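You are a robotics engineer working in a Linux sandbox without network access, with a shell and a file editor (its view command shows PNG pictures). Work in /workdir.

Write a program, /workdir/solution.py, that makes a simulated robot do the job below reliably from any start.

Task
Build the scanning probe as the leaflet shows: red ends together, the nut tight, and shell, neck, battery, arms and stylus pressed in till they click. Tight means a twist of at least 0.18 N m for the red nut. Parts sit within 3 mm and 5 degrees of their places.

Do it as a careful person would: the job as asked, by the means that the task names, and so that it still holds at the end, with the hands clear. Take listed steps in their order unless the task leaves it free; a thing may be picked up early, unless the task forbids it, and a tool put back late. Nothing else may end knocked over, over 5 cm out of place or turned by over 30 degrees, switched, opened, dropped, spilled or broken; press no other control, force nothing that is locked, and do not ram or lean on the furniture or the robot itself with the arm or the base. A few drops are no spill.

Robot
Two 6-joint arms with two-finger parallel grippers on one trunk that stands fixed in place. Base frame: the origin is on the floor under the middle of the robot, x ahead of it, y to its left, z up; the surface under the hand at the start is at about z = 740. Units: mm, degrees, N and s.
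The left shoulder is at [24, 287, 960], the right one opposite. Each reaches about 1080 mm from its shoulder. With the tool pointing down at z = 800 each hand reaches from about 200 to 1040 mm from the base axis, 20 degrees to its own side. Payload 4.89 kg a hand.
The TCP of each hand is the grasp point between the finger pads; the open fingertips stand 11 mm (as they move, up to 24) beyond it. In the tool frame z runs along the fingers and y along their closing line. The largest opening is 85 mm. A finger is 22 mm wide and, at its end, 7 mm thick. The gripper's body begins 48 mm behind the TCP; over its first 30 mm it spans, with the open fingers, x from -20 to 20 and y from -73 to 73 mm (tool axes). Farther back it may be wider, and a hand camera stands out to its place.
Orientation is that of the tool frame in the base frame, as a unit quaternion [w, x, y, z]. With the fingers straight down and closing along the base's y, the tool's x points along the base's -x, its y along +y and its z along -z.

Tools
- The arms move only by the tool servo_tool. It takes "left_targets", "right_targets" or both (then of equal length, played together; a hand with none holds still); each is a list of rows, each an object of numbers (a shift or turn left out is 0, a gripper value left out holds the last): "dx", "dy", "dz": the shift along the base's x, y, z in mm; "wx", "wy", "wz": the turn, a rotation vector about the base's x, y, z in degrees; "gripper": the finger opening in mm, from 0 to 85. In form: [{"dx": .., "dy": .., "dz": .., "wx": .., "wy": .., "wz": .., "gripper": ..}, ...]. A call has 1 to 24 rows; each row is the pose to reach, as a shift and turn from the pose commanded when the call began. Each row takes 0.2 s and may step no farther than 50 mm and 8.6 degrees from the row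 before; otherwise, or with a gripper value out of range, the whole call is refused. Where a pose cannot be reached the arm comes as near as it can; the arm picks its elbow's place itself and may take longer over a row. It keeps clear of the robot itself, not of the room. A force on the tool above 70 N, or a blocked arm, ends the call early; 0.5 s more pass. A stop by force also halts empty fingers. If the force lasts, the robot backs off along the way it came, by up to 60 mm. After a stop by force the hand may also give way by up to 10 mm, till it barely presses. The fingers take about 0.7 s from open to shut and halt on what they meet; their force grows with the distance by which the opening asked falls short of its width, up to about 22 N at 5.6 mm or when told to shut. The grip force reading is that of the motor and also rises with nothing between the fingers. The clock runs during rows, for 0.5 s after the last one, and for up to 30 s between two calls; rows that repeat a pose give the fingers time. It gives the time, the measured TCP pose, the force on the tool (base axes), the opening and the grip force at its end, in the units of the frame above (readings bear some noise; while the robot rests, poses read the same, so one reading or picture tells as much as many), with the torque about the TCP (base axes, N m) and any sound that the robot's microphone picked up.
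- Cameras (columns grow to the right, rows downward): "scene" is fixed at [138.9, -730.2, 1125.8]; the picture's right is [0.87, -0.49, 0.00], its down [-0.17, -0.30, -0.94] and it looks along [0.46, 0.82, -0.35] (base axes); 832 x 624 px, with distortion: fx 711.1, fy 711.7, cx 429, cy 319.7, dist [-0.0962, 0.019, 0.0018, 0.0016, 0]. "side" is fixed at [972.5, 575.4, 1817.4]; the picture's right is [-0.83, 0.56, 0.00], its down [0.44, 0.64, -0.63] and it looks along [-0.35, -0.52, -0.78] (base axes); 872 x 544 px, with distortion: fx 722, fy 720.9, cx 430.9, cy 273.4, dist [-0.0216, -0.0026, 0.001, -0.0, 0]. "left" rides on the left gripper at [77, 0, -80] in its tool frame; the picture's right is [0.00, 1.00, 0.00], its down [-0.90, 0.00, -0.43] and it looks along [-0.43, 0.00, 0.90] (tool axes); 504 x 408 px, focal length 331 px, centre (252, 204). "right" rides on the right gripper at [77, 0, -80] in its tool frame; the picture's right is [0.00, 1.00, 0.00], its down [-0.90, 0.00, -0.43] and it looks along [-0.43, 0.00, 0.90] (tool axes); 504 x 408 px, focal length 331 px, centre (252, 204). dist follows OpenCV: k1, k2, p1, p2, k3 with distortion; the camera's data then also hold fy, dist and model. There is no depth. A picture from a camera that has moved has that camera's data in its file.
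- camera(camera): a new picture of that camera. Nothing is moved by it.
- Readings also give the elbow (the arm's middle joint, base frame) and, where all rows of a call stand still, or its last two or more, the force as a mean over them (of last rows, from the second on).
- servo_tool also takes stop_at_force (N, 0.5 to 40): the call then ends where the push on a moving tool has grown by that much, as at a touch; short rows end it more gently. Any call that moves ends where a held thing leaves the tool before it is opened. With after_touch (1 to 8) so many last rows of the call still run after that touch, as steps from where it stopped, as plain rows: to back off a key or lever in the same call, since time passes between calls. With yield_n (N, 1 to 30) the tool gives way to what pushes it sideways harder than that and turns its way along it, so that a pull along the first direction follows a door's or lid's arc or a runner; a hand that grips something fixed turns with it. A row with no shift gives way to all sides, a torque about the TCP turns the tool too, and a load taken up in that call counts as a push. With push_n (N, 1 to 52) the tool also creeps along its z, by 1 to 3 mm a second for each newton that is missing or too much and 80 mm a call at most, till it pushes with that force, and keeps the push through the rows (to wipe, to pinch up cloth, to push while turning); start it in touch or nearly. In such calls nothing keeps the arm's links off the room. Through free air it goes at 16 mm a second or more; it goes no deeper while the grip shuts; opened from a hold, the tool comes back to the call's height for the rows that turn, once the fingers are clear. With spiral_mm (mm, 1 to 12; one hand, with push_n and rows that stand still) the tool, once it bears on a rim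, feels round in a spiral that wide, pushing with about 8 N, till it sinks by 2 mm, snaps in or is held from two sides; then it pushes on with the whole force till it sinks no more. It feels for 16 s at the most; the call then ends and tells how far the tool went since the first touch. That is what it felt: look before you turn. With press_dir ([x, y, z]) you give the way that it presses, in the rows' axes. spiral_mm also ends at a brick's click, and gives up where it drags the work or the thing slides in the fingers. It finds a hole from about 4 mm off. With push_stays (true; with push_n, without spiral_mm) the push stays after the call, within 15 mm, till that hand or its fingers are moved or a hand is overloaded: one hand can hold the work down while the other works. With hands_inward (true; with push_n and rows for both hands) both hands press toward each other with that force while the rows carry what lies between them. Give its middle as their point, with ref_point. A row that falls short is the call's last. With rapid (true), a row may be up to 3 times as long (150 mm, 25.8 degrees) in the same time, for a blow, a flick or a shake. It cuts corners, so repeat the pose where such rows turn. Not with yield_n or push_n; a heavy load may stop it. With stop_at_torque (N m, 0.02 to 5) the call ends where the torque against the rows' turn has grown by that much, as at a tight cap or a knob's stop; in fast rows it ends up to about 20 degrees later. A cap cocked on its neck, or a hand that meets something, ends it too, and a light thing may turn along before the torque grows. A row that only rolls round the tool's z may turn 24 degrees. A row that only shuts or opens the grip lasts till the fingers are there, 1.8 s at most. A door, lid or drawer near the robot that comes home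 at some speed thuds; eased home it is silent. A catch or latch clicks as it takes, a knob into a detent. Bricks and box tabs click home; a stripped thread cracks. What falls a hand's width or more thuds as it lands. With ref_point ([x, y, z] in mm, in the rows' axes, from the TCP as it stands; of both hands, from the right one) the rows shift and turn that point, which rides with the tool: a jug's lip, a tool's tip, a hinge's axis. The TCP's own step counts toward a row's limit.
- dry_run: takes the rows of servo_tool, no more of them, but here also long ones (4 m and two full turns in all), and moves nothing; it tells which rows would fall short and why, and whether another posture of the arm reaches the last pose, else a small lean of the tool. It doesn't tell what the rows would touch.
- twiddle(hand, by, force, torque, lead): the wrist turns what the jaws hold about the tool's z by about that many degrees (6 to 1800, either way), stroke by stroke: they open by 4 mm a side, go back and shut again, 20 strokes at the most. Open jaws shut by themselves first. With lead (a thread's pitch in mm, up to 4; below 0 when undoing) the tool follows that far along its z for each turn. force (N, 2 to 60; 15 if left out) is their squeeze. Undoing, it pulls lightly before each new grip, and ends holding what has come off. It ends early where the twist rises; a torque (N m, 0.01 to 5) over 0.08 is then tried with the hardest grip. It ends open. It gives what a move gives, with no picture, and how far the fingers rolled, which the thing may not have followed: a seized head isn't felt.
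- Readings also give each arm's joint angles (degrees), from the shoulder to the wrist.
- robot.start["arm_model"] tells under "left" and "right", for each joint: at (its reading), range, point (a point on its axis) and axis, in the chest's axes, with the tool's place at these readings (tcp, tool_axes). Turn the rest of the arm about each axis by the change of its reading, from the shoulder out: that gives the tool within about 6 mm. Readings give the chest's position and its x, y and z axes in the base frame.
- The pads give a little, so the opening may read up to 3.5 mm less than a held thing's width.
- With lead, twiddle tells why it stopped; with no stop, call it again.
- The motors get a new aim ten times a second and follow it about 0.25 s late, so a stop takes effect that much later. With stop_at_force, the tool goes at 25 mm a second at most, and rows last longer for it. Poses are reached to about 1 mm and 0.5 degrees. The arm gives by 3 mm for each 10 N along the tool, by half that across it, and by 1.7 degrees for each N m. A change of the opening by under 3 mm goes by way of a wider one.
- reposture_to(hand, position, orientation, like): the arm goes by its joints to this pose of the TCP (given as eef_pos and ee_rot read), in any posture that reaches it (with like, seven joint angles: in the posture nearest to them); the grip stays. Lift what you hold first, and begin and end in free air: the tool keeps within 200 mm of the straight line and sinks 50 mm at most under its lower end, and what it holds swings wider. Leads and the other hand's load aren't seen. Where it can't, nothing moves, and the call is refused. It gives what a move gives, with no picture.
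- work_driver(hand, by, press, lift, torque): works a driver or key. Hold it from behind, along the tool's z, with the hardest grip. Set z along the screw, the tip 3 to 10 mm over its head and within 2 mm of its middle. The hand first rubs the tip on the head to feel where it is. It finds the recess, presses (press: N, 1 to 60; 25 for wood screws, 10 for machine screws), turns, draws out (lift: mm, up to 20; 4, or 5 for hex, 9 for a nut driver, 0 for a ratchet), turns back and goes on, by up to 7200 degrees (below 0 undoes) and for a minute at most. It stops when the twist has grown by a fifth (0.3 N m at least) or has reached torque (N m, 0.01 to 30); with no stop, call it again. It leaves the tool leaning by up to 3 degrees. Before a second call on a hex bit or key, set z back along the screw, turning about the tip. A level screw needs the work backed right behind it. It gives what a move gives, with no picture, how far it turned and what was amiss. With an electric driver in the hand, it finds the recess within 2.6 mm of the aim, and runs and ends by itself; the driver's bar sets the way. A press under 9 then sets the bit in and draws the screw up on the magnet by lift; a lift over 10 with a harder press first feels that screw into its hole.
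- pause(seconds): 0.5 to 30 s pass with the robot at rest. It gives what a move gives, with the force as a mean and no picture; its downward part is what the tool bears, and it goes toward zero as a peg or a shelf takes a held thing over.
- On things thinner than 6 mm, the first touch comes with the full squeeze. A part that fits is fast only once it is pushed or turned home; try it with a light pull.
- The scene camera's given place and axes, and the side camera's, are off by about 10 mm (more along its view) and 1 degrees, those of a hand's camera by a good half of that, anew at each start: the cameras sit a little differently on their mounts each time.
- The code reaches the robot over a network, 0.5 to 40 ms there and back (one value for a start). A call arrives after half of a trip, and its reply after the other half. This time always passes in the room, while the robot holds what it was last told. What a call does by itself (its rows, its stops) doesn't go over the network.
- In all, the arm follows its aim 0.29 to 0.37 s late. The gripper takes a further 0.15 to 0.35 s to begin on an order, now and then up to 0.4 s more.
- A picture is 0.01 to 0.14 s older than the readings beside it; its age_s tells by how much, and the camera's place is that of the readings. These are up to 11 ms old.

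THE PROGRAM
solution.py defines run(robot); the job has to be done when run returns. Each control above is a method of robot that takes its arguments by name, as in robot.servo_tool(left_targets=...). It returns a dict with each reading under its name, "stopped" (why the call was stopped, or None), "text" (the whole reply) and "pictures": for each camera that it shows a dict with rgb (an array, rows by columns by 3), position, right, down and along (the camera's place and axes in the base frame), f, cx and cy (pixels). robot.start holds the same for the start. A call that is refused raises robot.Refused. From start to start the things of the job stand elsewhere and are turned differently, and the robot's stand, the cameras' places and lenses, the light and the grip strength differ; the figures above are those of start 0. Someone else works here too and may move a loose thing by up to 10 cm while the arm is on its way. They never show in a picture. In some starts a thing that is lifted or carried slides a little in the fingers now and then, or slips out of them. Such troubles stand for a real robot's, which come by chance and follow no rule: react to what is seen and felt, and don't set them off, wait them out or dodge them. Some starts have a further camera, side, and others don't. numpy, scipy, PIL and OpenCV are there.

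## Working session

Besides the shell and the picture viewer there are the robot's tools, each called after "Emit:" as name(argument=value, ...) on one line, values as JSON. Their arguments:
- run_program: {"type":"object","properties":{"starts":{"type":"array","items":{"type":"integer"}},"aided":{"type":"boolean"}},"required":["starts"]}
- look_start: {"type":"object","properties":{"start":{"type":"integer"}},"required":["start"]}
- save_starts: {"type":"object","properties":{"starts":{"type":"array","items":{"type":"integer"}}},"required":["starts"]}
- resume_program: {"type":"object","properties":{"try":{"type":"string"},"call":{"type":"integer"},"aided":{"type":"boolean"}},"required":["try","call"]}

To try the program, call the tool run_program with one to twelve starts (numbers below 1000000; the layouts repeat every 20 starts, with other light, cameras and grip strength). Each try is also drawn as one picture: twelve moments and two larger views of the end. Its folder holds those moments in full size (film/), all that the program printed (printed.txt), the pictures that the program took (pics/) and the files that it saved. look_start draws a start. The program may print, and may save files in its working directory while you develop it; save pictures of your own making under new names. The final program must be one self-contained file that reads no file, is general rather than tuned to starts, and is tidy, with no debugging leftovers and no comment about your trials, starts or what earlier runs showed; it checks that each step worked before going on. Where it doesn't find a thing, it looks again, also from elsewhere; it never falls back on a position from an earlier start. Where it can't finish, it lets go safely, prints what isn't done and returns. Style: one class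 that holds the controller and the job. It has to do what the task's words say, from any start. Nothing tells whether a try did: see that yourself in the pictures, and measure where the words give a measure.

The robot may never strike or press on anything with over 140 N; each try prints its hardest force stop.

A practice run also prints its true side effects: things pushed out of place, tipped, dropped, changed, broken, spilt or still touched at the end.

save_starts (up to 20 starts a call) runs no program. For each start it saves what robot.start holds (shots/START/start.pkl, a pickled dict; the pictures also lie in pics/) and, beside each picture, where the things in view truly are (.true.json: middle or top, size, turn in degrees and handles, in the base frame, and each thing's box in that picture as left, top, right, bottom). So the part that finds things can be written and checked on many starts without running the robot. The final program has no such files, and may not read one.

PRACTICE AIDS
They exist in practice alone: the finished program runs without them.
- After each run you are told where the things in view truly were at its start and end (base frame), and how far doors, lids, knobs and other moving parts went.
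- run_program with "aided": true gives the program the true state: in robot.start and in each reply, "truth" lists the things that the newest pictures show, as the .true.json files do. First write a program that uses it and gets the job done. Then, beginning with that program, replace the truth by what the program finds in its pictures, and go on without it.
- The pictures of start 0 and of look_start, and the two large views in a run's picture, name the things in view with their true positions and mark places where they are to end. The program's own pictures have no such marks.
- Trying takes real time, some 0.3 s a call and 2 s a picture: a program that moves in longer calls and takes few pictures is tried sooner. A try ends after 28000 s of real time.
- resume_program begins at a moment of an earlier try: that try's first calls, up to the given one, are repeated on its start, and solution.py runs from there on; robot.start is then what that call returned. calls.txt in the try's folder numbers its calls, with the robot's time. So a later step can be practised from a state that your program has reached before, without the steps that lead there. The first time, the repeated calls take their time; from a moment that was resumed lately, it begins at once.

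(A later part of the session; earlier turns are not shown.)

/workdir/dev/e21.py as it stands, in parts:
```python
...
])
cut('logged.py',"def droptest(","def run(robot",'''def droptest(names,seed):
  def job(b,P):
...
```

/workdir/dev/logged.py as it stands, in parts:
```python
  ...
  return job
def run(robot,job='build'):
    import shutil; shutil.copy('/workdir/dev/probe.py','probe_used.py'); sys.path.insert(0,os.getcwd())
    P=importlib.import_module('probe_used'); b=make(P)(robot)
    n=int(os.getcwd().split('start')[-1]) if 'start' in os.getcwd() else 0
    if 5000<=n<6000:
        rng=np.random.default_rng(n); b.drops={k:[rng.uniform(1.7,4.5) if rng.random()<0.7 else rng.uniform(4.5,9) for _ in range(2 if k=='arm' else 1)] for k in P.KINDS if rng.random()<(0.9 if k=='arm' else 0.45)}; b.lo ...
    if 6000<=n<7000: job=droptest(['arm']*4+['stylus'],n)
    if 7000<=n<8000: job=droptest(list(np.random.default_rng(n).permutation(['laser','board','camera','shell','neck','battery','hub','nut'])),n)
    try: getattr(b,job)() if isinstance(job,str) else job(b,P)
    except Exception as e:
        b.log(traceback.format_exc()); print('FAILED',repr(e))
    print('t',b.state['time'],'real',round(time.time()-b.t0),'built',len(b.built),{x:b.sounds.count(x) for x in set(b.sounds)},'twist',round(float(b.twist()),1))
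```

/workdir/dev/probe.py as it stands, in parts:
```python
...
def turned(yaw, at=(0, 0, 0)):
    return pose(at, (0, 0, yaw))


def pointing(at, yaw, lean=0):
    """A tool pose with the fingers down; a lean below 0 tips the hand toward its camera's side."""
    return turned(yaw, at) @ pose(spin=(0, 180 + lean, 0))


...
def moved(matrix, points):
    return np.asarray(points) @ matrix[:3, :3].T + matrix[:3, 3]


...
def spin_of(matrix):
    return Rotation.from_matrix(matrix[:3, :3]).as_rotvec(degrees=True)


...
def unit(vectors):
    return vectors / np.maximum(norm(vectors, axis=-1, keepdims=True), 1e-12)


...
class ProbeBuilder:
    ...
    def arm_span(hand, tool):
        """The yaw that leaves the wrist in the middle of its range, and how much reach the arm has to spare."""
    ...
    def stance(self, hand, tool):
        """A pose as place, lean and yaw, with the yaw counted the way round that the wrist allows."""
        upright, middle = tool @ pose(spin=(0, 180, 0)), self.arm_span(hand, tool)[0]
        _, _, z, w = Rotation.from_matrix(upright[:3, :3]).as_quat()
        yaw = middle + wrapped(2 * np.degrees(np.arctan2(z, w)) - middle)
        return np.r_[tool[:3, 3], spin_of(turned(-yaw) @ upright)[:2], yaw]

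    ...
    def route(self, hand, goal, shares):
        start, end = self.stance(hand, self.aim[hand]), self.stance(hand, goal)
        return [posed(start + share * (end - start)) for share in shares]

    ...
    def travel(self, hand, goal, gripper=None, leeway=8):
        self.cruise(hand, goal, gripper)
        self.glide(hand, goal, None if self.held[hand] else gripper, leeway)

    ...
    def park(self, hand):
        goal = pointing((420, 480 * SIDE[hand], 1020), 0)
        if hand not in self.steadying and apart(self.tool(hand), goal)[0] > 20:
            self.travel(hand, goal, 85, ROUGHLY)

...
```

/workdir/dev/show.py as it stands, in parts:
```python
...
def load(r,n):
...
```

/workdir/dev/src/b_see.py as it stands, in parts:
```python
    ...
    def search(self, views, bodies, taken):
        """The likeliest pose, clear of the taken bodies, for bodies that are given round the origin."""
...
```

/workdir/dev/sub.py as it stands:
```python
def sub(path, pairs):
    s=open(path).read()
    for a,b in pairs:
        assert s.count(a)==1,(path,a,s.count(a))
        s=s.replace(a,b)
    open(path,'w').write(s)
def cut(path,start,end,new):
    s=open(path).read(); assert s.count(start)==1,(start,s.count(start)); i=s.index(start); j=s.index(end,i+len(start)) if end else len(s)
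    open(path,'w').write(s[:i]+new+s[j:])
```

```bash
cd /workdir/runs; cat > ../dev/dr.sh <<'EOF'
#!/bin/sh
grep -E "TRIAL [a-z]|RESULT|make_out|rescue|DROP|TRUTH|take_stock|< take False|^ *[0-9.]+ +! (pick_up|look_for|set_down|put_aside|recover|withdraw|take)" /workdir/runs/$1/log.txt | awk -v a=${2:-100} -v b=${3:-9999} '$1+0>=a && $1+0<=b' | sed 's/  */ /g; s/\[ /[/g; s/ \]/]/g; s/\. / /g; s/target //; s/RuntimeError//' | cut -c1-140
EOF
chmod +x ../dev/dr.sh; ../dev/dr.sh 021_start6000; echo; ../dev/dr.sh 021_start6002
```

```text
 116.7 ! set_down ('the base has slipped')
 125.4 > take_stock
 131.7 TRUTH scanner base [490 -169 755.] -128.0 tilt 0
 170.9 make_out base [489.8 -169.9] 0.63 [490.7 -169.6 740.] y-127.8 up [-0 0 1.]
 198.5 TRUTH scanner base [410 18 755.] -150.0 tilt 0
 198.5 TRIAL arm {'arm': [3.370232101303054]}
 210.1 DROP arm z 79
 215.2 > take_stock
 222.0 TRUTH arm [613 -158 760.] -91.0 tilt 104
 261.5 make_out arm [613.2 -159.] 0.48 [657.2 -150.4 771.1] y9.6 up [0.2 0 1.]
 261.5 rescue arm right 267.9 [657.2 -150.4 771.1] y9.6 up [0.2 0 1.] -> [0 0 1.] at [601.1 -159.8 757.4] w 13 27
 296.2 TRUTH arm [490 -195 749.] -80.0 tilt 90
 310.0 TRUTH arm [409 -227 874.] 0.0 tilt 90
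 310.0 RESULT arm [-0.2 0.6 -1.1] tilt 90 yaw 0.0 90
 324.9 TRIAL arm {'arm': [2.158048531985708]}
 327.0 TRUTH arm [490 -211 749.] -80.0 tilt 90
 334.3 DROP arm z 75
 339.8 > take_stock
 385.8 make_out arm [652.8 -205.] 0.58 [695.6 -204.4 763.2] y0.9 up [-0 0 1.]
 410.8 RESULT arm [0.2 0.2 -0.8] tilt 92 yaw -1.0 90
 429.2 TRIAL arm {'arm': [2.2278307490457148]}
 435.4 TRUTH arm [640 165 749.] -20.0 tilt 90
 444.2 DROP arm z 70
 448.7 > take_stock
 493.8 make_out arm [849.3 -404.2] 0.03 [909.2 -403.9 767.2] y-3.0 up [-0.2 -0 1.]
 526.6 make_out arm [633.2 -252.6] 0.64 [698.2 -255 763.2] y-0.3 up [-0 0 1.]
 549.9 RESULT arm [0.5 0.1 -0.9] tilt 90 yaw 0.0 90
 562.4 TRIAL arm {'arm': [2.3030735156485864]}
 564.9 TRUTH arm [536 -120 749.] -80.0 tilt 90
 573.6 DROP arm z 74
 578.5 > take_stock
 584.8 TRUTH arm [661 -338 751.] 6.0 tilt 93
 623.8 make_out arm [664.5 -338.1] 0.46 [656.2 -292.7 754.5] y96.6 up [0.1 0 1.]
 651.7 RESULT arm [0.1 1 -0.6] tilt 90 yaw 0.0 90
 669.8 TRIAL stylus {'stylus': [1.7048882044594973]}
 677.4 TRUTH arm [507 286 749.] -20.0 tilt 90
 684.2 DROP stylus z 65
 689.2 > take_stock
 734.0 make_out stylus [532.6 -326.9] 0.42 [573.3 -334.8 764.7] y0.3 up [0 0 1.]
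 754.9 < take False
 764.5 < take False
 773.8 < take False
 773.8 rescue stylus right 267.0 [572.6 -334.8 764.7] y0.2 up [0 0 1.] -> [-0 0 1.] at [517.4 -335 764.5] w 3 17
 797.8 ! pick_up ("the right hand can't reach [374 -178 797.]")
 797.8 > take_stock
 805.5 TRUTH probe stylus [372 -180 748.] -70.0 tilt 90
 837.6 ! take ("the right hand can't reach [376 -179 799.]")
 837.6 ! pick_up ("the right hand can't reach [376 -179 799.]")
 837.6 > take_stock
 846.0 TRUTH probe stylus [374 -187 748.] -71.0 tilt 90
 872.7 ! take ("the right hand can't reach [378 -186 784.]")
 872.7 ! pick_up ("the right hand can't reach [378 -186 784.]")
 872.7 > take_stock
 905.9 ! take ("the right hand can't reach [378 -186 784.]")
 905.9 ! pick_up ("the right hand can't reach [378 -186 784.]")

 128.8 TRUTH scanner base [410 211 755.] -90.0 tilt 0
 128.8 TRIAL arm {'arm': [2.399694304317344]}
 145.6 DROP arm z 94
 150.8 > take_stock
 158.2 TRUTH arm [689 -52 758.] 95.0 tilt 73
 199.3 make_out arm [689.5 -53.] 0.22 [639.1 -60.3 769.4] y-171.0 up [0.2 0 1.]
 228.3 make_out arm [632.4 -53.] 0.21 [634.8 -59.4 773.4] y-171.8 up [0.3 0 1.]
 254.7 make_out arm [410.6 140.5] 0.03 [493.2 105.2 771.4] y-36.3 up [0 -0 1.]
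 351.1 make_out arm [651.8 -104.9] 0.29 [635.7 -61.2 775.9] y-170.5 up [0.3 0 1.]
 377.7 make_out arm [651.8 -155.2] 0.08 [635.8 -196.8 770.1] y-98.9 up [0 -0 1.]
 402.4 make_out arm [677.3 74.8] 0.02 [763.6 72.7 756.3] y-3.4 up [0.2 0 1.]
 427.9 make_out arm [531.2 60.5] 0.07 [496.3 97.3 792.] y131.4 up [-0 -0 1.]
 457.0 make_out arm [651.7 -205.5] 0.07 [633.1 -116.8 770.1] y102.3 up [-0 0 1.]
 483.5 make_out arm [534.1 -235.9] 0.01 [517 -241.1 770.1] y-53.7 up [0 -0 1.]
 508.1 make_out arm [453 -168.9] 0.01 [500.7 -211.9 763.1] y-45.6 up [-0 -0 1.]
 531.6 make_out arm [505.4 191.8] 0.03 [427.3 216.1 763.1] y165.1 up [0 -0 1.]
 555.9 make_out arm [606.5 255.] 0.02 [617 263.4 769.7] y-27.7 up [0.2 -0 1.]
 580.4 make_out arm [336.9 89.5] 0.04 [335 90.7 760.4] y-133.3 up [0 0 1.]
 612.6 make_out arm [410.6 210.5] 0.05 [409.2 267.4 770.1] y90.2 up [0 0 1.]
 639.5 make_out arm [540.1 301.6] 0.02 [610.6 264.9 763.1] y-30.4 up [-0 -0 1.]
 667.0 make_out arm [646.3 367.] 0.01 [680.8 430.6 763.1] y69.9 up [-0 -0 1.]
 667.0 rescue arm right 265.5 [635.7 -61.2 775.9] y-170.5 up [0.3 0 1.] -> [0 -0 1.] at [651.6 -58.5 772.1] w 18 32
 716.5 TRUTH arm [453 -50 749.] -141.0 tilt 90
 731.7 TRUTH arm [411 -47 874.] 0.0 tilt 90
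 731.7 RESULT arm [-0.2 -11 0.] tilt 90 yaw 0.0 90
 746.4 TRIAL arm {'arm': [2.711225303675624]}
 750.6 TRUTH arm [405 -20 749.] -60.0 tilt 90
 759.0 DROP arm z 80
 764.2 > take_stock
 812.4 make_out arm [633 -99.1] 0.63 [695.9 -105.9 763.2] y-0.8 up [-0 0 1.]
 837.4 TRUTH arm [410 -35 873.] 0.0 tilt 92
 837.4 RESULT arm [-0 0.9 -1.1] tilt 92 yaw 0.0 90
 851.4 TRIAL arm {'arm': [3.11327166375884]}
 857.6 TRUTH arm [609 150 749.] 40.0 tilt 90
 866.0 DROP arm z 70
 871.2 > take_stock
 878.4 TRUTH arm [662 -155 764.] -165.0 tilt 83
 918.6 make_out arm [687.6 -156.4] 0.56 [706.9 -155.4 759.5] y-0.1 up [-0.1 0 1.]
 918.6 rescue arm right 265.9 [706.9 -155.4 759.5] y-0.1 up [-0.1 0 1.] -> [0 -0 1.] at [657.4 -155.3 765.1] w 13 27
 956.0 TRUTH arm [535 -93 749.] 110.0 tilt 90
 969.2 TRUTH arm [412 -32 875.] 180.0 tilt 90
 969.2 RESULT arm [0.5 3.4 -1.2] tilt 90 yaw 180.0 90
 982.7 TRIAL arm {'arm': [3.083323839663666]}
 984.9 TRUTH arm [536 -85 749.] -60.0 tilt 90
 993.4 DROP arm z 70
 998.6 > take_stock
1005.5 TRUTH arm [657 -199 767.] -115.0 tilt 93
1045.3 make_out arm [630.8 -191.9] 0.52 [697.1 -220 769.3] y-27.3 up [0.1 -0 1.]
1069.3 RESULT arm [-0 0.2 -1.1] tilt 90 yaw 0.0 90
1082.1 TRIAL stylus {'stylus': [6.1404942445283215]}
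1084.7 TRUTH arm [357 -123 749.] -59.0 tilt 90
1097.0 TRUTH probe stylus [411 -28 789.] 0.0 tilt 90
1097.0 RESULT stylus [0.1 -0.1 -0.6] tilt 90 yaw 0.0 90
```

```bash
cd /workdir/runs; ../dev/dr.sh 021_start6006
```

```text
 122.2 TRUTH scanner base [511 250 755.] -150.0 tilt 0
 122.2 TRIAL arm {'arm': [3.372632174853724]}
 137.8 < take False
 151.1 DROP arm z 147
 156.0 > take_stock
 163.3 TRUTH arm [808 -113 764.] 134.0 tilt 104
 203.7 make_out arm [777.9 -95.9] 0.32 [824 -154.3 777.1] y-68.6 up [0.2 0 1.]
 230.1 make_out arm [511 179.9] 0.07 [506.6 96.9 780.2] y-127.5 up [-0.3 0 1.]
 275.8 make_out arm [678.4 -35.6] 0.01 [735.3 -63 805.5] y-13.0 up [0 0 1.]
 322.4 make_out arm [825.9 -115.7] 0.29 [823.7 -154.1 776.5] y-68.4 up [0.2 -0 1.]
 376.6 make_out arm [563.3 82.8] 0.08 [561.4 165.4 791.1] y63.1 up [0 0 1.]
 404.7 make_out arm [801.1 -54.5] 0.20 [820.3 -141.8 776.9] y-68.2 up [0.2 -0 1.]
 431.2 make_out arm [803.8 -154.2] 0.23 [789.3 -72.6 759.4] y115.7 up [-0.1 -0 1.]
 457.4 make_out arm [804.1 -204.5] 0.13 [814.8 -120.7 773.4] y99.5 up [0.1 -0 1.]
 483.3 make_out arm [652.9 -47.4] 0.01 [651.2 -49.1 769.7] y-27.4 up [0 0 1.]
 512.7 make_out arm [684.6 -234.3] 0.05 [680.8 -312.3 751.5] y-106.8 up [-0.2 0 1.]
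 536.6 make_out arm [708.2 91.6] 0.02 [730.3 172.6 747.4] y76.6 up [-0 -0 1.]
 562.0 make_out arm [563.3 -5.7] 0.03 [543.4 78.1 756.1] y103.9 up [-0 -0 1.]
 587.4 make_out arm [678.3 -322.5] 0.04 [672.6 -314.4 763.1] y-114.0 up [0 0 1.]
 612.0 make_out arm [742.7 173.5] 0.02 [752.6 159.5 769.2] y55.5 up [0.2 0 1.]
 636.5 make_out arm [541.4 113.4] 0.08 [511.1 73.8 791.5] y-125.5 up [-0.2 0 1.]
 665.2 make_out arm [690.5 301.9] 0.01 [760 313.6 756.1] y7.7 up [-0 -0 1.]
 692.0 make_out arm [511 249.9] 0.04 [559.6 276.2 770.1] y24.1 up [0 -0 1.]
 717.7 make_out arm [809.5 345.3] 0.01 [726.5 336.1 770.1] y-174.2 up [0 -0 1.]
 717.7 rescue arm right 269.3 [824 -154.3 777.1] y-68.6 up [0.2 0 1.] -> [-0 0 1.] at [809.1 -116.4 767.] w 13 27
 760.0 TRUTH arm [564 -146 749.] 101.0 tilt 90
 773.8 TRUTH arm [511 5 873.] -180.0 tilt 90
 773.8 RESULT arm [0.6 -0.1 -1.1] tilt 90 yaw -180.0 90
 787.5 TRIAL arm {'arm': [6.927924547963684]}
 793.4 TRUTH arm [490 -104 749.] 120.0 tilt 90
 805.0 DROP arm z 147
 809.8 > take_stock
 816.9 TRUTH arm [699 -39 749.] 136.0 tilt 90
 856.9 make_out arm [698.5 -40.5] 0.63 [731.1 -6.8 752.] y45.9 up [0 -0 1.]
 856.9 rescue arm right 272.1 [731.1 -6.8 752.] y45.9 up [0 -0 1.] -> [0 -0 1.] at [699.5 -39.5 751.8] w 13 27
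 903.3 TRUTH arm [522 -228 749.] 96.0 tilt 90
 917.7 RESULT arm [0.4 1.3 -0.8] tilt 90 yaw 180.0 90
 932.5 TRIAL arm {'arm': [1.9538970213006923]}
 935.1 TRUTH arm [536 -208 749.] 100.0 tilt 90
 942.4 DROP arm z 80
 947.8 > take_stock
 954.9 TRUTH arm [843 -205 758.] -100.0 tilt 75
 994.6 make_out arm [845.5 -203.8] 0.26 [788.3 -205.5 774.1] y-179.8 up [0.3 -0 1.]
1020.0 make_out arm [801.7 -204.6] 0.18 [876 -204.5 749.8] y0.6 up [-0.3 0 1.]
1043.9 make_out arm [511 179.9] 0.06 [507.4 98.4 780.] y-127.9 up [-0.3 0 1.]
1117.3 make_out arm [933.8 453.8] 0.01 [930.4 497.7 784.1] y96.6 up [0 0 1.]
1164.0 make_out arm [799.8 -155.2] 0.14 [870.8 -205.6 758.] y-1.0 up [-0.1 0 1.]
1188.2 make_out arm [799.8 -104.6] 0.09 [827.6 -200.9 771.] y-86.6 up [0.2 -0 1.]
1211.5 make_out arm [684.6 -234.3] 0.04 [669.1 -308.4 754.] y-116.9 up [-0.2 0 1.]
1236.5 make_out arm [801.1 -54.5] 0.05 [821.9 -135.3 771.1] y-96.8 up [0.2 -0 1.]
1260.9 make_out arm [678.3 -322.5] 0.04 [670.4 -312.6 750.5] y-113.3 up [-0.2 0 1.]
1286.0 make_out arm [652.9 -47.4] 0.01 [656.9 -34.2 766.9] y-13.6 up [0.1 -0 1.]
1316.1 make_out arm [534.6 -210.7] 0.04 [492.2 -217.8 763.2] y-169.9 up [-0 0 1.]
1340.8 make_out arm [563.3 -5.7] 0.02 [499.4 9 775.8] y-123.3 up [-0.3 0 0.9]
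1366.4 make_out arm [708.2 91.6] 0.02 [729.1 175.1 763.1] y80.4 up [-0 0 1.]
1394.5 make_out arm [488.7 -107.1] 0.05 [525.2 -81.7 764.5] y29.6 up [0.1 -0 1.]
1418.6 make_out arm [742.7 173.5] 0.02 [748.1 162.7 774.1] y59.3 up [0.3 -0 1.]
1443.7 make_out arm [541.4 113.4] 0.08 [511.1 76.7 796.] y-125.6 up [-0.1 0 1.]
1471.5 make_out arm [690.5 301.9] 0.01 [763.9 311 746.4] y4.3 up [-0.2 0 1.]
1498.8 make_out arm [511 249.9] 0.04 [561.2 274.4 771.7] y22.8 up [0 -0 1.]
1525.5 make_out arm [809.5 345.3] 0.00 [726.5 335.2 770.1] y-173.5 up [-0 0 1.]
1525.5 rescue arm right 268.4 [788.3 -205.5 774.1] y-179.8 up [0.3 -0 1.] -> [0 0 1.] at [844.8 -205.3 758.8] w 13 27
1573.2 TRUTH arm [462 -287 749.] -9.0 tilt 90
1592.0 RESULT arm [-0.2 -3.3 -0.5] tilt 90 yaw -180.0 90
1606.0 TRIAL arm {'arm': [1.9021136477142209]}
1612.1 TRUTH arm [457 -16 749.] 120.0 tilt 90
1618.8 DROP arm z 84
1624.1 > take_stock
1674.0 make_out arm [535.9 155.8] 0.07 [512.9 84.4 798.2] y-123.1 up [-0 0 1.]
1701.9 make_out arm [801.5 -55.6] 0.55 [846.7 -54.7 765.3] y0.0 up [0 -0 1.]
1717.2 < take False
1726.4 < take False
1736.0 < take False
1736.0 rescue arm right 260.0 [843.1 -55 765.2] y0.1 up [0 0 1.] -> [-0 -0 1.] at [753.6 -55.1 765.2] w 18 32
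1765.8 TRUTH arm [641 -150 749.] -50.0 tilt 90
1778.6 RESULT arm [-0.1 -0.1 -0.7] tilt 90 yaw 0.0 90
1793.1 TRIAL stylus {'stylus': [6.353074515403466]}
1795.2 TRUTH arm [597 -119 749.] -80.0 tilt 90
1806.5 DROP stylus z 80
1811.5 > take_stock
1818.0 TRUTH probe stylus [537 -11 748.] -12.0 tilt 90
1857.7 make_out stylus [539.5 -10.3] 0.55 [544.6 27.3 749.8] y78.4 up [0 -0 1.]
1857.7 rescue stylus left 264.3 [544.6 27.3 749.8] y78.4 up [0 -0 1.] -> [0 -0 1.] at [530.3 -42.5 749.8] w 6 20
1902.9 TRUTH probe stylus [434 101 748.] -53.0 tilt 90
1914.9 TRUTH probe stylus [512 13 790.] 0.0 tilt 90
1914.9 RESULT stylus [-0 1.8 -1.] tilt 90 yaw 0.0 90
```

```bash
cd /workdir/runs; grep -E "mount|refind" 021_start6006/log.txt | head -22 | sed 's/  */ /g' | cut -c1-130; awk '$1+0>=122 && $1+0<=150' 021_start6006/log.txt | sed 's/  */ /g' | cut -c1-200; echo; awk '$1+0>=785 && $1+0<=798 || $1+0>=828 && $1+0<=838 || $1+0>=860 && $1+0<=873' 021_start6000/log.txt | sed 's/  */ /g' | cut -c1-250
```

```text
 65.8 mount right 5 [ 1.5 2.4 -9.2] [0.88, 0.01, -0.41] med 0.23
 65.8 mount right 7 [ 1.3 0.3 -10.3] [0.5, 0.08, -0.62] med 0.21
 65.8 mount right 7 [ 1.2 0.1 -10.9] [0.45, 0.11, -0.56] med 0.21
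 82.6 mount left 14 [3.7 4.2 8.5] [0.01, 0.27, -0.17] med 0.63
 82.6 mount left 16 [ 3.3 3.7 10.3] [-0.06, 0.39, -0.24] med 0.42
 82.6 mount left 17 [ 3.5 3.6 10.7] [-0.06, 0.33, -0.23] med 0.37
 82.6 refind 2 camera 0.66 [809.5 345.3 740. ] y-15.2 d [ 0.7 5.8 -0. ] [ 0. 0. -2.4]
 82.6 refind 3 board 0.58 [690.5 301.9 744. ] y88.9 d [ 0.8 -4.1 -0. ] [-0. 0. -0.9]
 82.6 refind 4 shell 0.75 [541.4 111.4 740. ] y57.3 d [ 5. 1.2 -0. ] [ 0. 0. -0.1]
 82.6 refind 6 stylus 0.72 [ 723.8 -234.2 764.2] y0.2 d [-4.4 4.1 0. ] [-0. -0. 0.1]
 82.6 refind 7 arm 0.75 [848.7 -53.3 763.4] y0.3 d [-1.9 2.6 0. ] [-0. -0. 0.5]
 82.6 refind 4 nut 0.73 [563.3 -5.7 740. ] y0.0 d [ 3.3 9.3 -0. ] [-0. 0. 0.]
 82.6 refind 3 laser 0.74 [708.2 91.6 740. ] y0.0 d [ 4.6 6.2 -0. ] [-0. 0. -0.]
 82.6 refind 2 base 0.75 [803.4 262.9 740. ] y-3.5 d [3.1 7.1 0. ] [ 0. -0. -0.7]
 82.6 refind 5 hub 0.69 [ 678.3 -322.5 740. ] y-7.8 d [0.1 4.1 0. ] [-0. -0. -0.1]
 82.6 refind 3 battery 0.76 [742.7 173.5 740. ] y114.0 d [ 2.3 -5.7 0. ] [-0. 0. 0.6]
 82.6 refind 3 neck 0.77 [652.9 -47.4 740. ] y86.7 d [10.5 -5.3 0. ] [-0. -0. 6.1]
 97.4 refind 15 base 0.81 [803.3 263.2 740. ] y-3.6 d [-0.1 0.3 0. ] [ 0. 0. -0.2]
 133.5 refind 17 arm 0.57 [846.6 -54.4 763.4] y0.1 d [-2.2 -1. 0. ] [-0. -0. -0.2]
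 142.7 refind 18 arm 0.69 [ 846.5 -104.4 763.4] y0.3 d [-2.5 -0.7 0. ] [-0. -0. -0.]
 735.1 refind 98 arm 0.52 [ 823.4 -155.3 777.1] y-69.2 d [ 0.7 -0.8 -0.2] [-0.1 -0. -0.6]
 760.0 refind 99 arm 0.62 [ 608.2 -137.4 749.1] y11.4 d [-2.3 2.3 0. ] [ 0. -0. 0.]
 122.2 . l [509. 250. 827.5] [ 0.3 0.1 -150.2] n5 gNone err [-0.7 0.6 -0.1] 0.1 F [-0.2 0.5 -0.2] T [0.02, 0.01, 0.0] w 68.8 
 122.2 > find_work left
 122.2 TRUTH scanner base [511. 250. 755.] -150.0 tilt 0
 122.2 LOOK 16 left
 122.2 fit 16 base 1 0.72 [511. 249.9 740. ] y-150.0 d [ 1. -0.1 0. ] [-0. 0. 0.]
 122.2 TRIAL arm {'arm': [3.372632174853724]}
 122.2 > pick_up arm
 122.2 plan arm right 9.9 [848.7 -53.3 763.4] y0.3 [511. 179.9 874. ] y90.0
 122.2 > approach arm 0.25
 127.6 . l [ 420.9 480.2 1019.3] [-0.2 -0.1 -0.2] n23 g85 err [ 0.9 0.2 -0.7] 0.3 F [0.3 0.2 0.2] T [-0.02, 0.0, 0.02] w 85.2 
 131.9 . r [792.9 -53.7 864.3] [ 0.3 -30.1 0.1] n18 g85 err [-0.7 -0. 1.5] 0.4 F [-0.5 -0.7 0.4] T [0.03, -0.03, -0.02] w 85.1 
 133.5 . r [793. -54.3 812.5] [ -0.1 -29.9 0.1] n5 g85 err [-0.6 -0.6 -0. ] 0.3 F [-0.5 0. 0.5] T [-0.02, -0.03, 0.0] w 85.1 
 133.5 LOOK 17 right
 133.5 refind 17 arm 0.57 [846.6 -54.4 763.4] y0.1 d [-2.2 -1. 0. ] [-0. -0. -0.2]
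 133.5 < approach True
 133.5 > take arm 3.5
 135.1 . r [791.3 -54.6 798.3] [ -0.3 -29.9 0.2] n4 g28 err [-0.1 -0.1 -1.2] 0.3 F [0.1 0. 0. ] T [-0.04, 0.03, 0.02] w 27.9 
 136.4 . r [791.7 -54.7 796.2] [ -0.1 -29.5 0.1] n7 gNone err [ 0.3 -0.2 19.5] 0.5 F [-0.2 0.6 1.3] T [0.0, 0.2, -0.03] w 27.9 force=8.0 stopped in row 3 (right hand): FORCE now lies on the row's line
 137.8 . r [791.3 -54.8 814.4] [ -0.3 -29.9 0.2] n4 gNone err [-0.4 -0.1 -0.1] 0.4 F [-0.2 -0.2 -0.6] T [-0.02, 0.0, 0.0] w 27.9 
 137.8 < take False
 137.8 plan arm right 16.0 [ 849. -103.6 763.4] y0.3 [511. 179.9 874. ] y90.0
 137.8 > approach arm 0.25
 139.5 . r [792.3 -54.4 862.8] [ -0.3 -29.9 0.2] n5 gNone err [0.7 0.3 0.2] 0.3 F [-0.4 0.6 1. ] T [0.02, 0.01, 0.02] w 27.9 
 141.1 . r [ 793.3 -103. 862.8] [ 0.2 -30.2 0.1] n5 g85 err [-0.6 1. 0.2] 0.3 F [0.6 0.4 0.3] T [-0.02, 0.01, -0.01] w 85.3 
 142.7 . r [ 793.1 -103.8 813.1] [ 0.1 -30.2 0.1] n5 g85 err [-0.8 0.2 0.6] 0.3 F [ 0.4 -0.8 0.3] T [0.0, -0.01, -0.01] w 85.3 
 142.7 LOOK 18 right
 142.7 refind 18 arm 0.69 [ 846.5 -104.4 763.4] y0.3 d [-2.5 -0.7 0. ] [-0. -0. -0.]
 142.7 < approach True
 142.7 > take arm 3.5
 144.4 . r [ 790.9 -104.6 799.5] [ 0.1 -30.3 0.4] n4 g28 err [-0.5 0.1 -0. ] 0.3 F [-0.5 0.9 -0.1] T [0.01, -0.02, 0.0] w 27.6 
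 146.4 . r [ 791.1 -104.5 776.4] [ 0.1 -30.3 0.4] n7 gNone err [-0.3 0.2 -0.3] 0.3 F [0.1 0.1 0.2] T [0.0, -0.02, -0.03] w 27.6 force=8.0
 147.6 . r [ 791.2 -104.6 776.5] [ 0.1 -30.3 0.4] n1 g0 err [-0.2 0.1 -0.2] 0.3 F [ 0.1 -0.5 -0.1] T [-0.03, -0.02, 0.0] w 13.8 
 149.2 . r [ 792.2 -104.8 791.9] [ 0.1 -30.3 0.4] n5 gNone err [ 0.8 -0.1 0.2] 0.3 F [ 0.2 -0.3 -0.2] T [0.0, 0.0, -0.01] w 13.8 force=15.0
 149.2 < take True

 785.6 . r [ 511.5 -335.3 810. ] [ 0.1 -19.8 0.1] n4 gNone err [ 0.1 -0.2 -0.1] 0.2 F [-0.2 -0.6 0. ] T [0.01, 0.0, 0.0] w 3.2 
 788.0 . r [ 347.5 -188.3 812.6] [ 0.1 -19.9 20.2] n9 gNone err [-1.6 -0.5 2.5] 0.3 F [ 0.6 0. -1. ] T [-0.02, 0.05, -0.03] w 3.2 
 789.5 . r [ 349. -188.1 811.1] [ -0. -19.8 20.2] n4 gNone err [-0.1 -0.3 0.4] 0.1 F [ 0.7 -0.5 0.5] T [0.0, -0.01, 0.0] w 3.2 
 792.1 . r [ 349.6 -188.4 772.5] [ -0. -19.8 20.2] n10 gNone err [ 0.5 -0.6 -1.7] 0.1 F [ 0.2 -0.1 -0.2] T [-0.01, 0.06, 0.0] w 3.2 force=6.0
 793.7 . r [ 349.4 -188.3 766.5] [ -0. -19.8 20.2] n7 gNone err [ 0.3 -0.5 2.3] 0.1 F [-0.4 -1.2 0.3] T [-0.02, -0.02, 0.02] w 3.2 force=6.0 stopped in row 6 (right hand): FORCE now lies on the row's line, as far along as the tool got
 794.9 . r [ 349.3 -188.3 766.6] [ -0. -19.8 20.2] n1 g15.2 err [-0.1 0. 0.1] 0.0 F [-0.2 0.1 0.4] T [-0.01, 0.0, 0.03] w 14.9 
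 796.6 . r [ 348.3 -188.3 832.2] [ -0. -19.8 20.2] n5 gNone err [-1.1 0. 0.7] 0.0 F [0.1 0. 0.6] T [0.02, 0.0, -0.03] w 14.9 
 796.6 plan stylus right 6.6 [ 406.9 -166.5 748.4] y20.2 [410. -51.4 790. ] y90.0
 796.6 > approach stylus 0.25
 797.8 . r [ 361.7 -184.1 814.7] [ 0.1 -29.3 20.2] n6 g85 err [-12.6 -5.6 17.8] 10.2 F [-0.4 0.1 -0.7] T [-0.04, -0.02, -0.06] w 85.4 right hand REACH: row 3 (row 3: the arm would meet the robot's body; short by 8.0 mm and 4.0 degrees)
 797.8 ! approach RuntimeError("the right hand can't reach [ 374. -178. 797.]")
 797.8 ! pick_up RuntimeError("the right hand can't reach [ 374. -178. 797.]")
 797.8 > recover 
 797.8 > take_stock
 797.8 > look_round left
 830.2 . r [ 376.1 -177. 805.1] [ 0.2 -37.9 19.4] n13 g85 err [1.8 1.5 8.2] 1.8 F [ 0.2 -0.5 -0.3] T [0.0, 0.0, 0.05] w 85.4 right hand REACH: row 12 (row 12: the arm would meet the robot's body; short by 8.0 mm and 1.0 degrees)
 830.2 LOOK 119 right
 830.2 refind 119 stylus 0.82 [ 408.5 -167. 748.4] y19.6 d [ 1.4 -1. -0. ] [ 0. -0. -0.6]
 830.2 < approach True
 830.2 > take stylus 3.5
 832.5 . r [ 376.7 -179. 783.1] [ -0.1 -39.7 19.8] n4 g30 err [ 0.8 -0.4 -0.8] 0.3 F [-0.7 -0.1 -0.5] T [0.01, -0.05, 0.02] w 29.6 
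 833.5 . r [ 376.9 -178.7 780.1] [ -0.1 -39.7 19.8] n5 gNone err [ 1. -0.1 9.7] 0.3 F [-0.3 0.2 0. ] T [0.02, 0.01, 0.03] w 29.6 force=8.0 right hand REACH: row 2 (row 2: the arm would meet the robot's body; short by 6.0 mm and 0.0 degrees)
 835.1 . r [ 376.8 -179.2 780.9] [ -0. -39.9 19.7] n1 g0 err [-0.1 -0.5 0.8] 0.2 F [ 0.1 -0.3 1.7] T [0.0, 0.0, 0.03] w 0.1 
 836.5 . r [ 376.5 -179. 779.7] [ -0. -39.9 19.7] n1 g30 err [-0.4 -0.3 -0.4] 0.2 F [ 0.1 -0.1 1.2] T [0.0, 0.01, 0.02] w 30.2 
 837.6 . r [ 376.5 -178.9 785.7] [ -0. -39.9 19.7] n4 gNone err [ 0. 0.1 -13.2] 0.0 F [ 0.5 0.1 -0.4] T [0.0, -0.01, -0.02] w 30.2 right hand REACH: row 2 (row 2: the arm would meet the robot's body; short by 8.0 mm and 0.0 degrees)
 837.6 ! take RuntimeError("the right hand can't reach [ 376. -179. 799.]")
 837.6 ! pick_up RuntimeError("the right hand can't reach [ 376. -179. 799.]")
 837.6 > recover 
 837.6 > take_stock
 837.6 > look_round left
 860.9 . r [ 700.4 -328.7 1049.5] [-0.1 14.1 0.1] n9 g85 err [ 0.4 1.3 -0.5] 0.2 F [ 0.3 -0.2 0.1] T [0.01, -0.03, 0.02] w 85.3 
 860.9 LOOK 125 right
 863.4 . r [ 700.2 -108.6 1050.3] [-0.2 14.1 0.1] n9 g85 err [0.2 1.4 0.3] 0.3 F [ 0.2 -0.1 -0.5] T [-0.03, -0.03, -0.02] w 85.3 
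 863.4 LOOK 126 right
 865.9 . r [ 479. -108.6 1049.7] [-0.1 14.1 0.1] n9 g85 err [-1. 1.4 -0.3] 0.2 F [ 0.3 -0.2 0.4] T [0.02, 0.03, 0.02] w 85.3 
 865.9 LOOK 127 right
 865.9 fit 126 camera 1 0.79 [752.4 -20.7 740. ] y7.3 d [-0.4 -0.5 -0. ] [-0. 0. -0.8]
 865.9 fit 122 camera 1 0.76 [752.6 -20.1 740. ] y7.1 d [-0.1 0. -0. ] [ 0. 0. -1.]
 865.9 fit 127 camera 1 0.70 [751.7 -19.8 740. ] y8.2 d [-0.9 0.5 -0. ] [ 0. -0. 0.]
 865.9 fit 123 board 1 0.52 [539.7 201.8 744. ] y90.8 d [-0.1 0.4 -0. ] [-0. 0. 0.4]
 865.9 fit 120 board 1 0.55 [540.5 201.7 744. ] y89.4 d [-0.2 -0.3 -0. ] [ 0. -0. -1.]
 865.9 fit 122 board 1 0.54 [540.3 201.9 744. ] y91.5 d [-0. -0.1 0. ] [0. 0. 1.]
 865.9 fit 123 shell 1 0.69 [403.6 195.6 740. ] y-120.1 d [ 0.2 -0.2 -0. ] [0. 0. 0.]
 865.9 fit 120 shell 1 0.65 [404.6 195.5 740. ] y-120.1 d [-0.3 0.7 -0. ] [-0. 0. 0.]
 865.9 fit 127 shell 1 0.84 [403.5 196.1 740. ] y-119.8 d [-0.2 -0.6 -0. ] [-0. 0. 0.3]
 865.9 fit 127 stylus 1 0.50 [ 407.9 -169.6 748.4] y21.6 d [-1.5 -2.2 0. ] [-0. -0. 2.1]
 865.9 fit 124 stylus 1 0.47 [ 407.2 -168.1 748.4] y23.4 d [-1.6 -0.5 -0. ] [ 0. -0. 3.8]
 865.9 fit 123 stylus 1 0.43 [ 410.2 -169.4 748.4] y20.3 d [ 0.8 -2.8 0. ] [-0. 0. 0.7]
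 865.9 fit 126 nut 1 0.77 [632.9 -66.3 740. ] y-0.5 d [ 0.1 0.5 -0. ] [ 0. 0. -0.5]
 865.9 fit 127 nut 1 0.75 [632.5 -65.8 740. ] y-0.0 d [-0.3 1. -0. ] [-0. 0. -0.]
 865.9 fit 123 nut 1 0.29 [633.3 -66. 740. ] y-0.0 d [ 0.5 0.8 -0. ] [-0. 0. -0.]
 865.9 fit 122 laser 1 0.73 [684.2 84.4 740. ] y-0.1 d [ 0.2 -0.1 -0. ] [ 0. -0. -0.1]
 865.9 fit 123 laser 1 0.68 [683.5 84.6 740. ] y0.0 d [-0.5 0. -0. ] [-0. -0. 0.]
 865.9 fit 126 laser 1 0.65 [683.7 83.8 740. ] y-0.2 d [-0.3 -0.8 -0. ] [ 0. -0. -0.2]
 865.9 fit 124 hub 1 0.87 [ 435. -342. 740.] y-9.4 d [-0.1 -0.1 -0. ] [ 0. -0. -0.]
 865.9 fit 127 hub 1 0.76 [ 435.2 -341.6 740. ] y-9.0 d [-0. 0.3 -0. ] [ 0. -0. 0.4]
 865.9 fit 125 hub 1 0.00 [ 435.1 -341.9 740. ] y-9.4 d [-0. 0. 0.] [ 0. 0. -0.]
 865.9 fit 123 battery 1 0.72 [585.2 15.4 740. ] y10.3 d [-0.2 0.6 0. ] [-0. -0. -0.1]
 865.9 fit 127 battery 1 0.82 [585. 15.5 740. ] y10.4 d [-0.3 0.6 0. ] [ 0. -0. -0.]
 865.9 fit 122 battery 1 0.71 [585.5 15.2 740. ] y10.4 d [0.1 0.2 0. ] [-0. 0. -0.]
 865.9 fit 123 neck 1 0.64 [546.8 110. 740. ] y61.4 d [ 0.6 0.3 -0. ] [-0. -0. -2.1]
 865.9 fit 122 neck 1 0.70 [547.3 109.8 740. ] y61.2 d [ 0.6 -0.1 -0. ] [ 0. 0. -2.3]
 865.9 fit 127 neck 1 0.77 [546.6 109.9 740. ] y61.1 d [ 0.4 0.5 -0. ] [ 0. -0. -2.3]
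 865.9 > pick_up stylus
 865.9 plan stylus right 7.7 [ 408.5 -167. 748.4] y19.6 [410. -51.4 790. ] y90.0
 865.9 > approach stylus 0.25
 870.6 . r [ 378.8 -179.1 799.7] [ 0.2 -38.7 19.2] n13 g85 err [ 2.9 -0.5 2.8] 0.9 F [-0.3 0.3 0.5] T [-0.01, 0.02, -0.01] w 85.3 right hand REACH: row 12 (row 12: the arm would meet the robot's body; short by 4.0 mm and 1.0 degrees)
 870.6 LOOK 128 right
 870.6 refind 128 stylus 0.84 [ 410.5 -174.4 748.4] y19.5 d [-0.6 -7.6 -0. ] [ 0. 0. -0.]
 870.6 < approach True
 870.6 > take stylus 3.5
 872.7 . r [ 378.9 -180.4 795.5] [ 0.2 -38.8 19.2] n4 g30 err [ 1.1 5.6 11.6] 0.8 F [ 0.1 -0.2 -0.2] T [0.0, 0.01, 0.01] w 29.2 right hand REACH: row 2 (row 2: the arm would meet the robot's body; short by 10.0 mm and 0.0 degrees)
 872.7 ! take RuntimeError("the right hand can't reach [ 378. -186. 784.]")
 872.7 ! pick_up RuntimeError("the right hand can't reach [ 378. -186. 784.]")
 872.7 > recover 
 872.7 > take_stock
 872.7 > look_round left
```

```bash
cd /workdir/dev; cat > e22.py <<'EOF'
from sub import *
sub('logged.py',[("def run(robot,job='build'):",'''def reachtest(b,P):
    rng=np.random.default_rng(1); out=[]; h='right'; b.park('left'); b.travel(h,P.pointing((560,-300,960),0),85)
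    for k in range(700):
        near=k<520
        at=(rng.uniform(230,520),rng.uniform(-520,120),rng.choice([762,775,800,880,960])) if near else (rng.uniform(700,1000),rng.uniform(-500,250),rng.choice([762,800,880,960]))
        T=P.pointing(at,rng.uniform(-180,180),rng.choice([0,0,-30,-40,-20,20,45,63])); mid,spare=b.arm_span(h,T); tw=b.stance(h,T)[5]-mid
        if abs(tw)>165 or spare<-40 or spare>110: continue
        o=b.aim[h]; rows=[]
        for t in b.route(h,T,np.arange(1,13)/12):
            v=np.r_[t[:3,3]-o[:3,3],P.spin_of(t@P.inv(o))].tolist(); rows.append(dict(zip(("dx","dy","dz","wx","wy","wz"),v)))
        try: txt=b.robot.dry_run(right_targets=rows)['text']
        except Exception as e: txt='EXC '+repr(e)
        out.append((T,spare,tw,txt))
    pickle.dump(out,open('reach.pkl','wb'))
def run(robot,job='build'):'''),
("    try: getattr(b,job)()","    if n==8000: job=reachtest\n    try: getattr(b,job)()")])
EOF
python3 e22.py
```

```text
(no output)
```

Emit:
run_program(starts=[8000])

```text
start 8000: the program ran to its end; ended at 9 s after 260 calls; force stops 0; side effects: none; picture: runs/022_start8000/film.png
truly, at the start (base frame, mm): scanner base middle [513.0, -147.0, 755.0], turned -105.0 degrees; laser module middle [684.0, 84.0, 755.0], turned 137.0 degrees; camera module middle [753.0, -20.0, 755.0], turned -173.0 degrees; circuit board middle [540.0, 202.0, 759.0], turned -90.0 degrees; target hub middle [435.0, -341.0, 751.0], turned 171.0 degrees; scanner shell middle [400.0, 189.0, 765.0], turned -120.0 degrees; scanner neck middle [547.0, 110.0, 790.0], turned 60.0 degrees; grey battery middle [585.0, 15.0, 753.0], turned 10.0 degrees; red nut middle [633.0, -66.0, 748.0], turned -150.0 degrees; probe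 stylus middle [534.0, -336.0, 764.0], turned -90.0 degrees; target arm middle [652.0, -155.0, 763.0], turned -90.0 degrees; target arm middle [652.0, -205.0, 763.0], turned -90.0 degrees; target arm middle [652.0, -256.0, 763.0], turned -90.0 degrees; target arm middle [652.0, -306.0, 763.0], turned -90.0 degrees; module carton middle [850.0, -470.0, 770.0], turned -95.0 degrees; scanner leaflet middle [916.0, -57.0, 873.0], turned -95.0 degrees
truly, at the end (base frame, mm): scanner base middle [513.0, -147.0, 755.0], turned -105.0 degrees; laser module middle [684.0, 84.0, 755.0], turned 137.0 degrees; camera module middle [753.0, -20.0, 755.0], turned -173.0 degrees; circuit board middle [540.0, 202.0, 759.0], turned -90.0 degrees; target hub middle [435.0, -341.0, 751.0], turned 171.0 degrees; scanner shell middle [400.0, 189.0, 765.0], turned -120.0 degrees; scanner neck middle [547.0, 110.0, 790.0], turned 60.0 degrees; grey battery middle [585.0, 15.0, 753.0], turned 10.0 degrees; red nut middle [633.0, -66.0, 748.0], turned -150.0 degrees; probe stylus middle [534.0, -336.0, 764.0], turned -90.0 degrees; target arm middle [652.0, -155.0, 763.0], turned -90.0 degrees; target arm middle [652.0, -205.0, 763.0], turned -90.0 degrees; target arm middle [652.0, -256.0, 763.0], turned -90.0 degrees; target arm middle [652.0, -306.0, 763.0], turned -90.0 degrees; module carton middle [850.0, -470.0, 770.0], turned -95.0 degrees; scanner leaflet middle [916.0, -57.0, 873.0], turned -95.0 degrees
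t 5.9 real 51 built 0 {} twist 0.0
```

```bash
cd /workdir/dev; cat > t_reach.py <<'EOF'
import pickle,re,collections; from probe import *
np.set_printoptions(precision=0,suppress=True,linewidth=200)
R=pickle.load(open('../runs/022_start8000/reach.pkl','rb')); print(len(R)); print(R[0][3][:300])
rows=[]
for T,sp,tw,txt in R:
    m=re.search(r'row 12: ([^;]*); short by ([\d.]+) mm and ([\d.]+)',txt); bad=m and (float(m[2])>2 or float(m[3])>1)
    w=moved(T,WRIST); x,y,z=w-SHOULDERS['right']; out=max(np.hypot(x,y),135); middle=np.degrees(np.arctan2(y,x)-np.arcsin(134/out))
    link=100*unit(np.array([-T[2,2],turned(middle)[:,0]@T[:,2]])); ahead,up=(np.sqrt(out**2-134**2),z)-link; st=np.hypot(ahead,up)
    rows.append((bool(bad),sp,T[:3,3],w,out,ahead,up,st,middle,tw,m[1][:40]+' '+m[2] if m else ''))
print('bad with spare>0')
for r in sorted(rows,key=lambda r:-r[1]):
    if r[0] and r[1]>-5: print(round(r[1]),r[2],r[3],np.array(r[4:10]),r[10])
print('good with spare<0',sum(not r[0] and r[1]<0 for r in rows),'bad',sum(r[0] and r[1]<0 for r in rows))
for r in sorted(rows,key=lambda r:r[7])[:45]:
    if not r[0]: print('ok',round(r[1]),r[2],r[3],np.array(r[4:10]))
EOF
python3 t_reach.py
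```

```text
258
every row is in reach
bad with spare>0
108 [ 454. -249.  960.] [ 298.  -99. 1070.] [399. 284.  71. 293.  34. 102.] the arm would meet the robot's body 9.0
96 [ 397. -471.  960.] [ 397. -471. 1202.] [ 341.  213.  242.  323.  -32. -159.] joint 6 at its end (1 is at the shoulder 3.0
68 [427.  71. 960.] [ 258.   48. 1131.] [508. 409. 113. 425.  52. 136.] joint 6 at its end (1 is at the shoulder 5.0
58 [ 419. -160.  880.] [ 248. -172. 1051.] [311. 207.  23. 208.  27. 157.] joint 6 at its end (1 is at the shoulder 2.0
50 [ 403. -151.  800.] [240.  -9. 910.] [449. 329. -49. 332.  49.  90.] the arm would meet the robot's body 4.0
35 [ 502. -508.  762.] [ 335. -468.  933.] [ 280.  171.  -94.  195.  -39. -155.] joint 6 at its end (1 is at the shoulder 3.0
25 [277.  12. 800.] [ 256. -203.  910.] [ 293.  185. -115.  218.   21. -116.] the arm would meet the robot's body 7.0
7 [ 323. -445.  960.] [ 205. -625. 1070.] [252. 160. 194. 252. -87. -36.] the arm would meet the robot's body 20.0
5 [251. -30. 775.] [ 239. -245.  885.] [ 250.  123. -121.  172.   12. -105.] the arm would meet the robot's body 31.0
3 [ 373. -186.  775.] [ 223. -226.  960.] [254. 139. -64. 153.  18.  -3.] the arm would meet the robot's body 5.0
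good with spare<0 25 bad 31
ok -39 [ 264. -289.  762.] [ 264. -289. 1004.] [242. 102.  44. 111.  -1.  37.]
ok -34 [ 380. -438.  800.] [ 300. -460. 1027.] [244. 105.  49. 116. -43.  58.]
ok -28 [ 289. -461.  800.] [ 289. -461. 1042.] [ 232.   90.   82.  122.  -45. -159.]
ok -26 [ 274. -489.  775.] [ 307. -337.  960.] [261. 124.   0. 124. -12. -90.]
ok -24 [ 261. -115.  880.] [ 237. -268. 1065.] [233.  92.  85. 126.   5.  76.]
ok -1 [ 314. -420.  775.] [ 325. -338. 1002.] [278. 143.  40. 149. -12. -86.]
ok -1 [ 248. -282.  800.] [ 304. -444.  971.] [245. 129.  76. 149. -39. -32.]
ok 0 [ 242. -112.  800.] [ 207. -187. 1027.] [ 275.  144.   39.  150.   29. -144.]
ok 1 [ 366. -464.  800.] [ 334. -387. 1027.] [276. 145.  42. 151. -22. -45.]
ok 2 [ 333. -383.  775.] [ 333. -383. 1017.] [ 276.  141.   57.  152.  -21. -133.]
ok 7 [ 312. -514.  800.] [ 312. -514. 1042.] [269. 134.  82. 157. -50. -83.]
ok 7 [ 387. -251.  762.] [ 311. -283.  989.] [ 286.  157.   -3.  157.    1. -158.]
ok 12 [ 245. -256.  800.] [ 319. -393.  985.] [261. 141.  81. 162. -25. 143.]
ok 14 [ 345. -385.  762.] [ 315. -538.  947.] [281. 160.  36. 164. -53. 132.]
ok 14 [ 288. -263.  800.] [ 288. -263. 1042.] [277. 142.  82. 164.   6.  18.]
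ok 15 [ 407. -278.  762.] [ 329. -306.  989.] [ 292.  165.   -2.  165.   -4. -156.]
ok 15 [ 473. -484.  800.] [ 328. -542.  985.] [295. 165.   2. 165. -51.  73.]
ok 16 [ 335. -377.  800.] [ 335. -377. 1042.] [279. 144.  82. 166. -20.  43.]
ok -26 [ 295. -517.  960.] [ 272. -363. 1145.] [219.  82. 145. 167. -23. -59.]
ok 4 [ 349. -188.  800.] [ 194. -172.  985.] [282. 165. -29. 167.  33. -39.]
ok 19 [ 265. -505.  762.] [ 345. -483.  989.] [ 292.  161.   50.  169.  -40. -125.]
ok 21 [ 356. -405.  762.] [ 356. -405. 1004.] [297. 165.  44. 171. -24. 121.]
ok 22 [ 289. -326.  762.] [ 336. -475.  947.] [282. 166.  45. 172. -40. 147.]
ok 22 [ 287. -434.  800.] [ 334. -322. 1010.] [ 291.  159.   65.  172.   -8. -105.]
ok 23 [ 327. -520.  800.] [ 327. -520. 1042.] [285. 152.  82. 173. -48. -27.]
ok 24 [ 252. -207.  800.] [ 252. -207. 1042.] [ 287.  153.   82.  174.   20. -152.]
ok 24 [ 254. -108.  800.] [ 249. -190. 1027.] [297. 167.  51. 174.  24.  62.]
ok 11 [ 354. -267.  880.] [ 299. -329. 1107.] [256. 119. 129. 176. -11.  59.]
ok 26 [ 385. -241.  762.] [ 302. -240.  989.] [302. 176.  -4. 176.  10. -11.]
ok 26 [ 355. -370.  775.] [ 355. -370. 1017.] [299. 167.  57. 176. -17.  54.]
```

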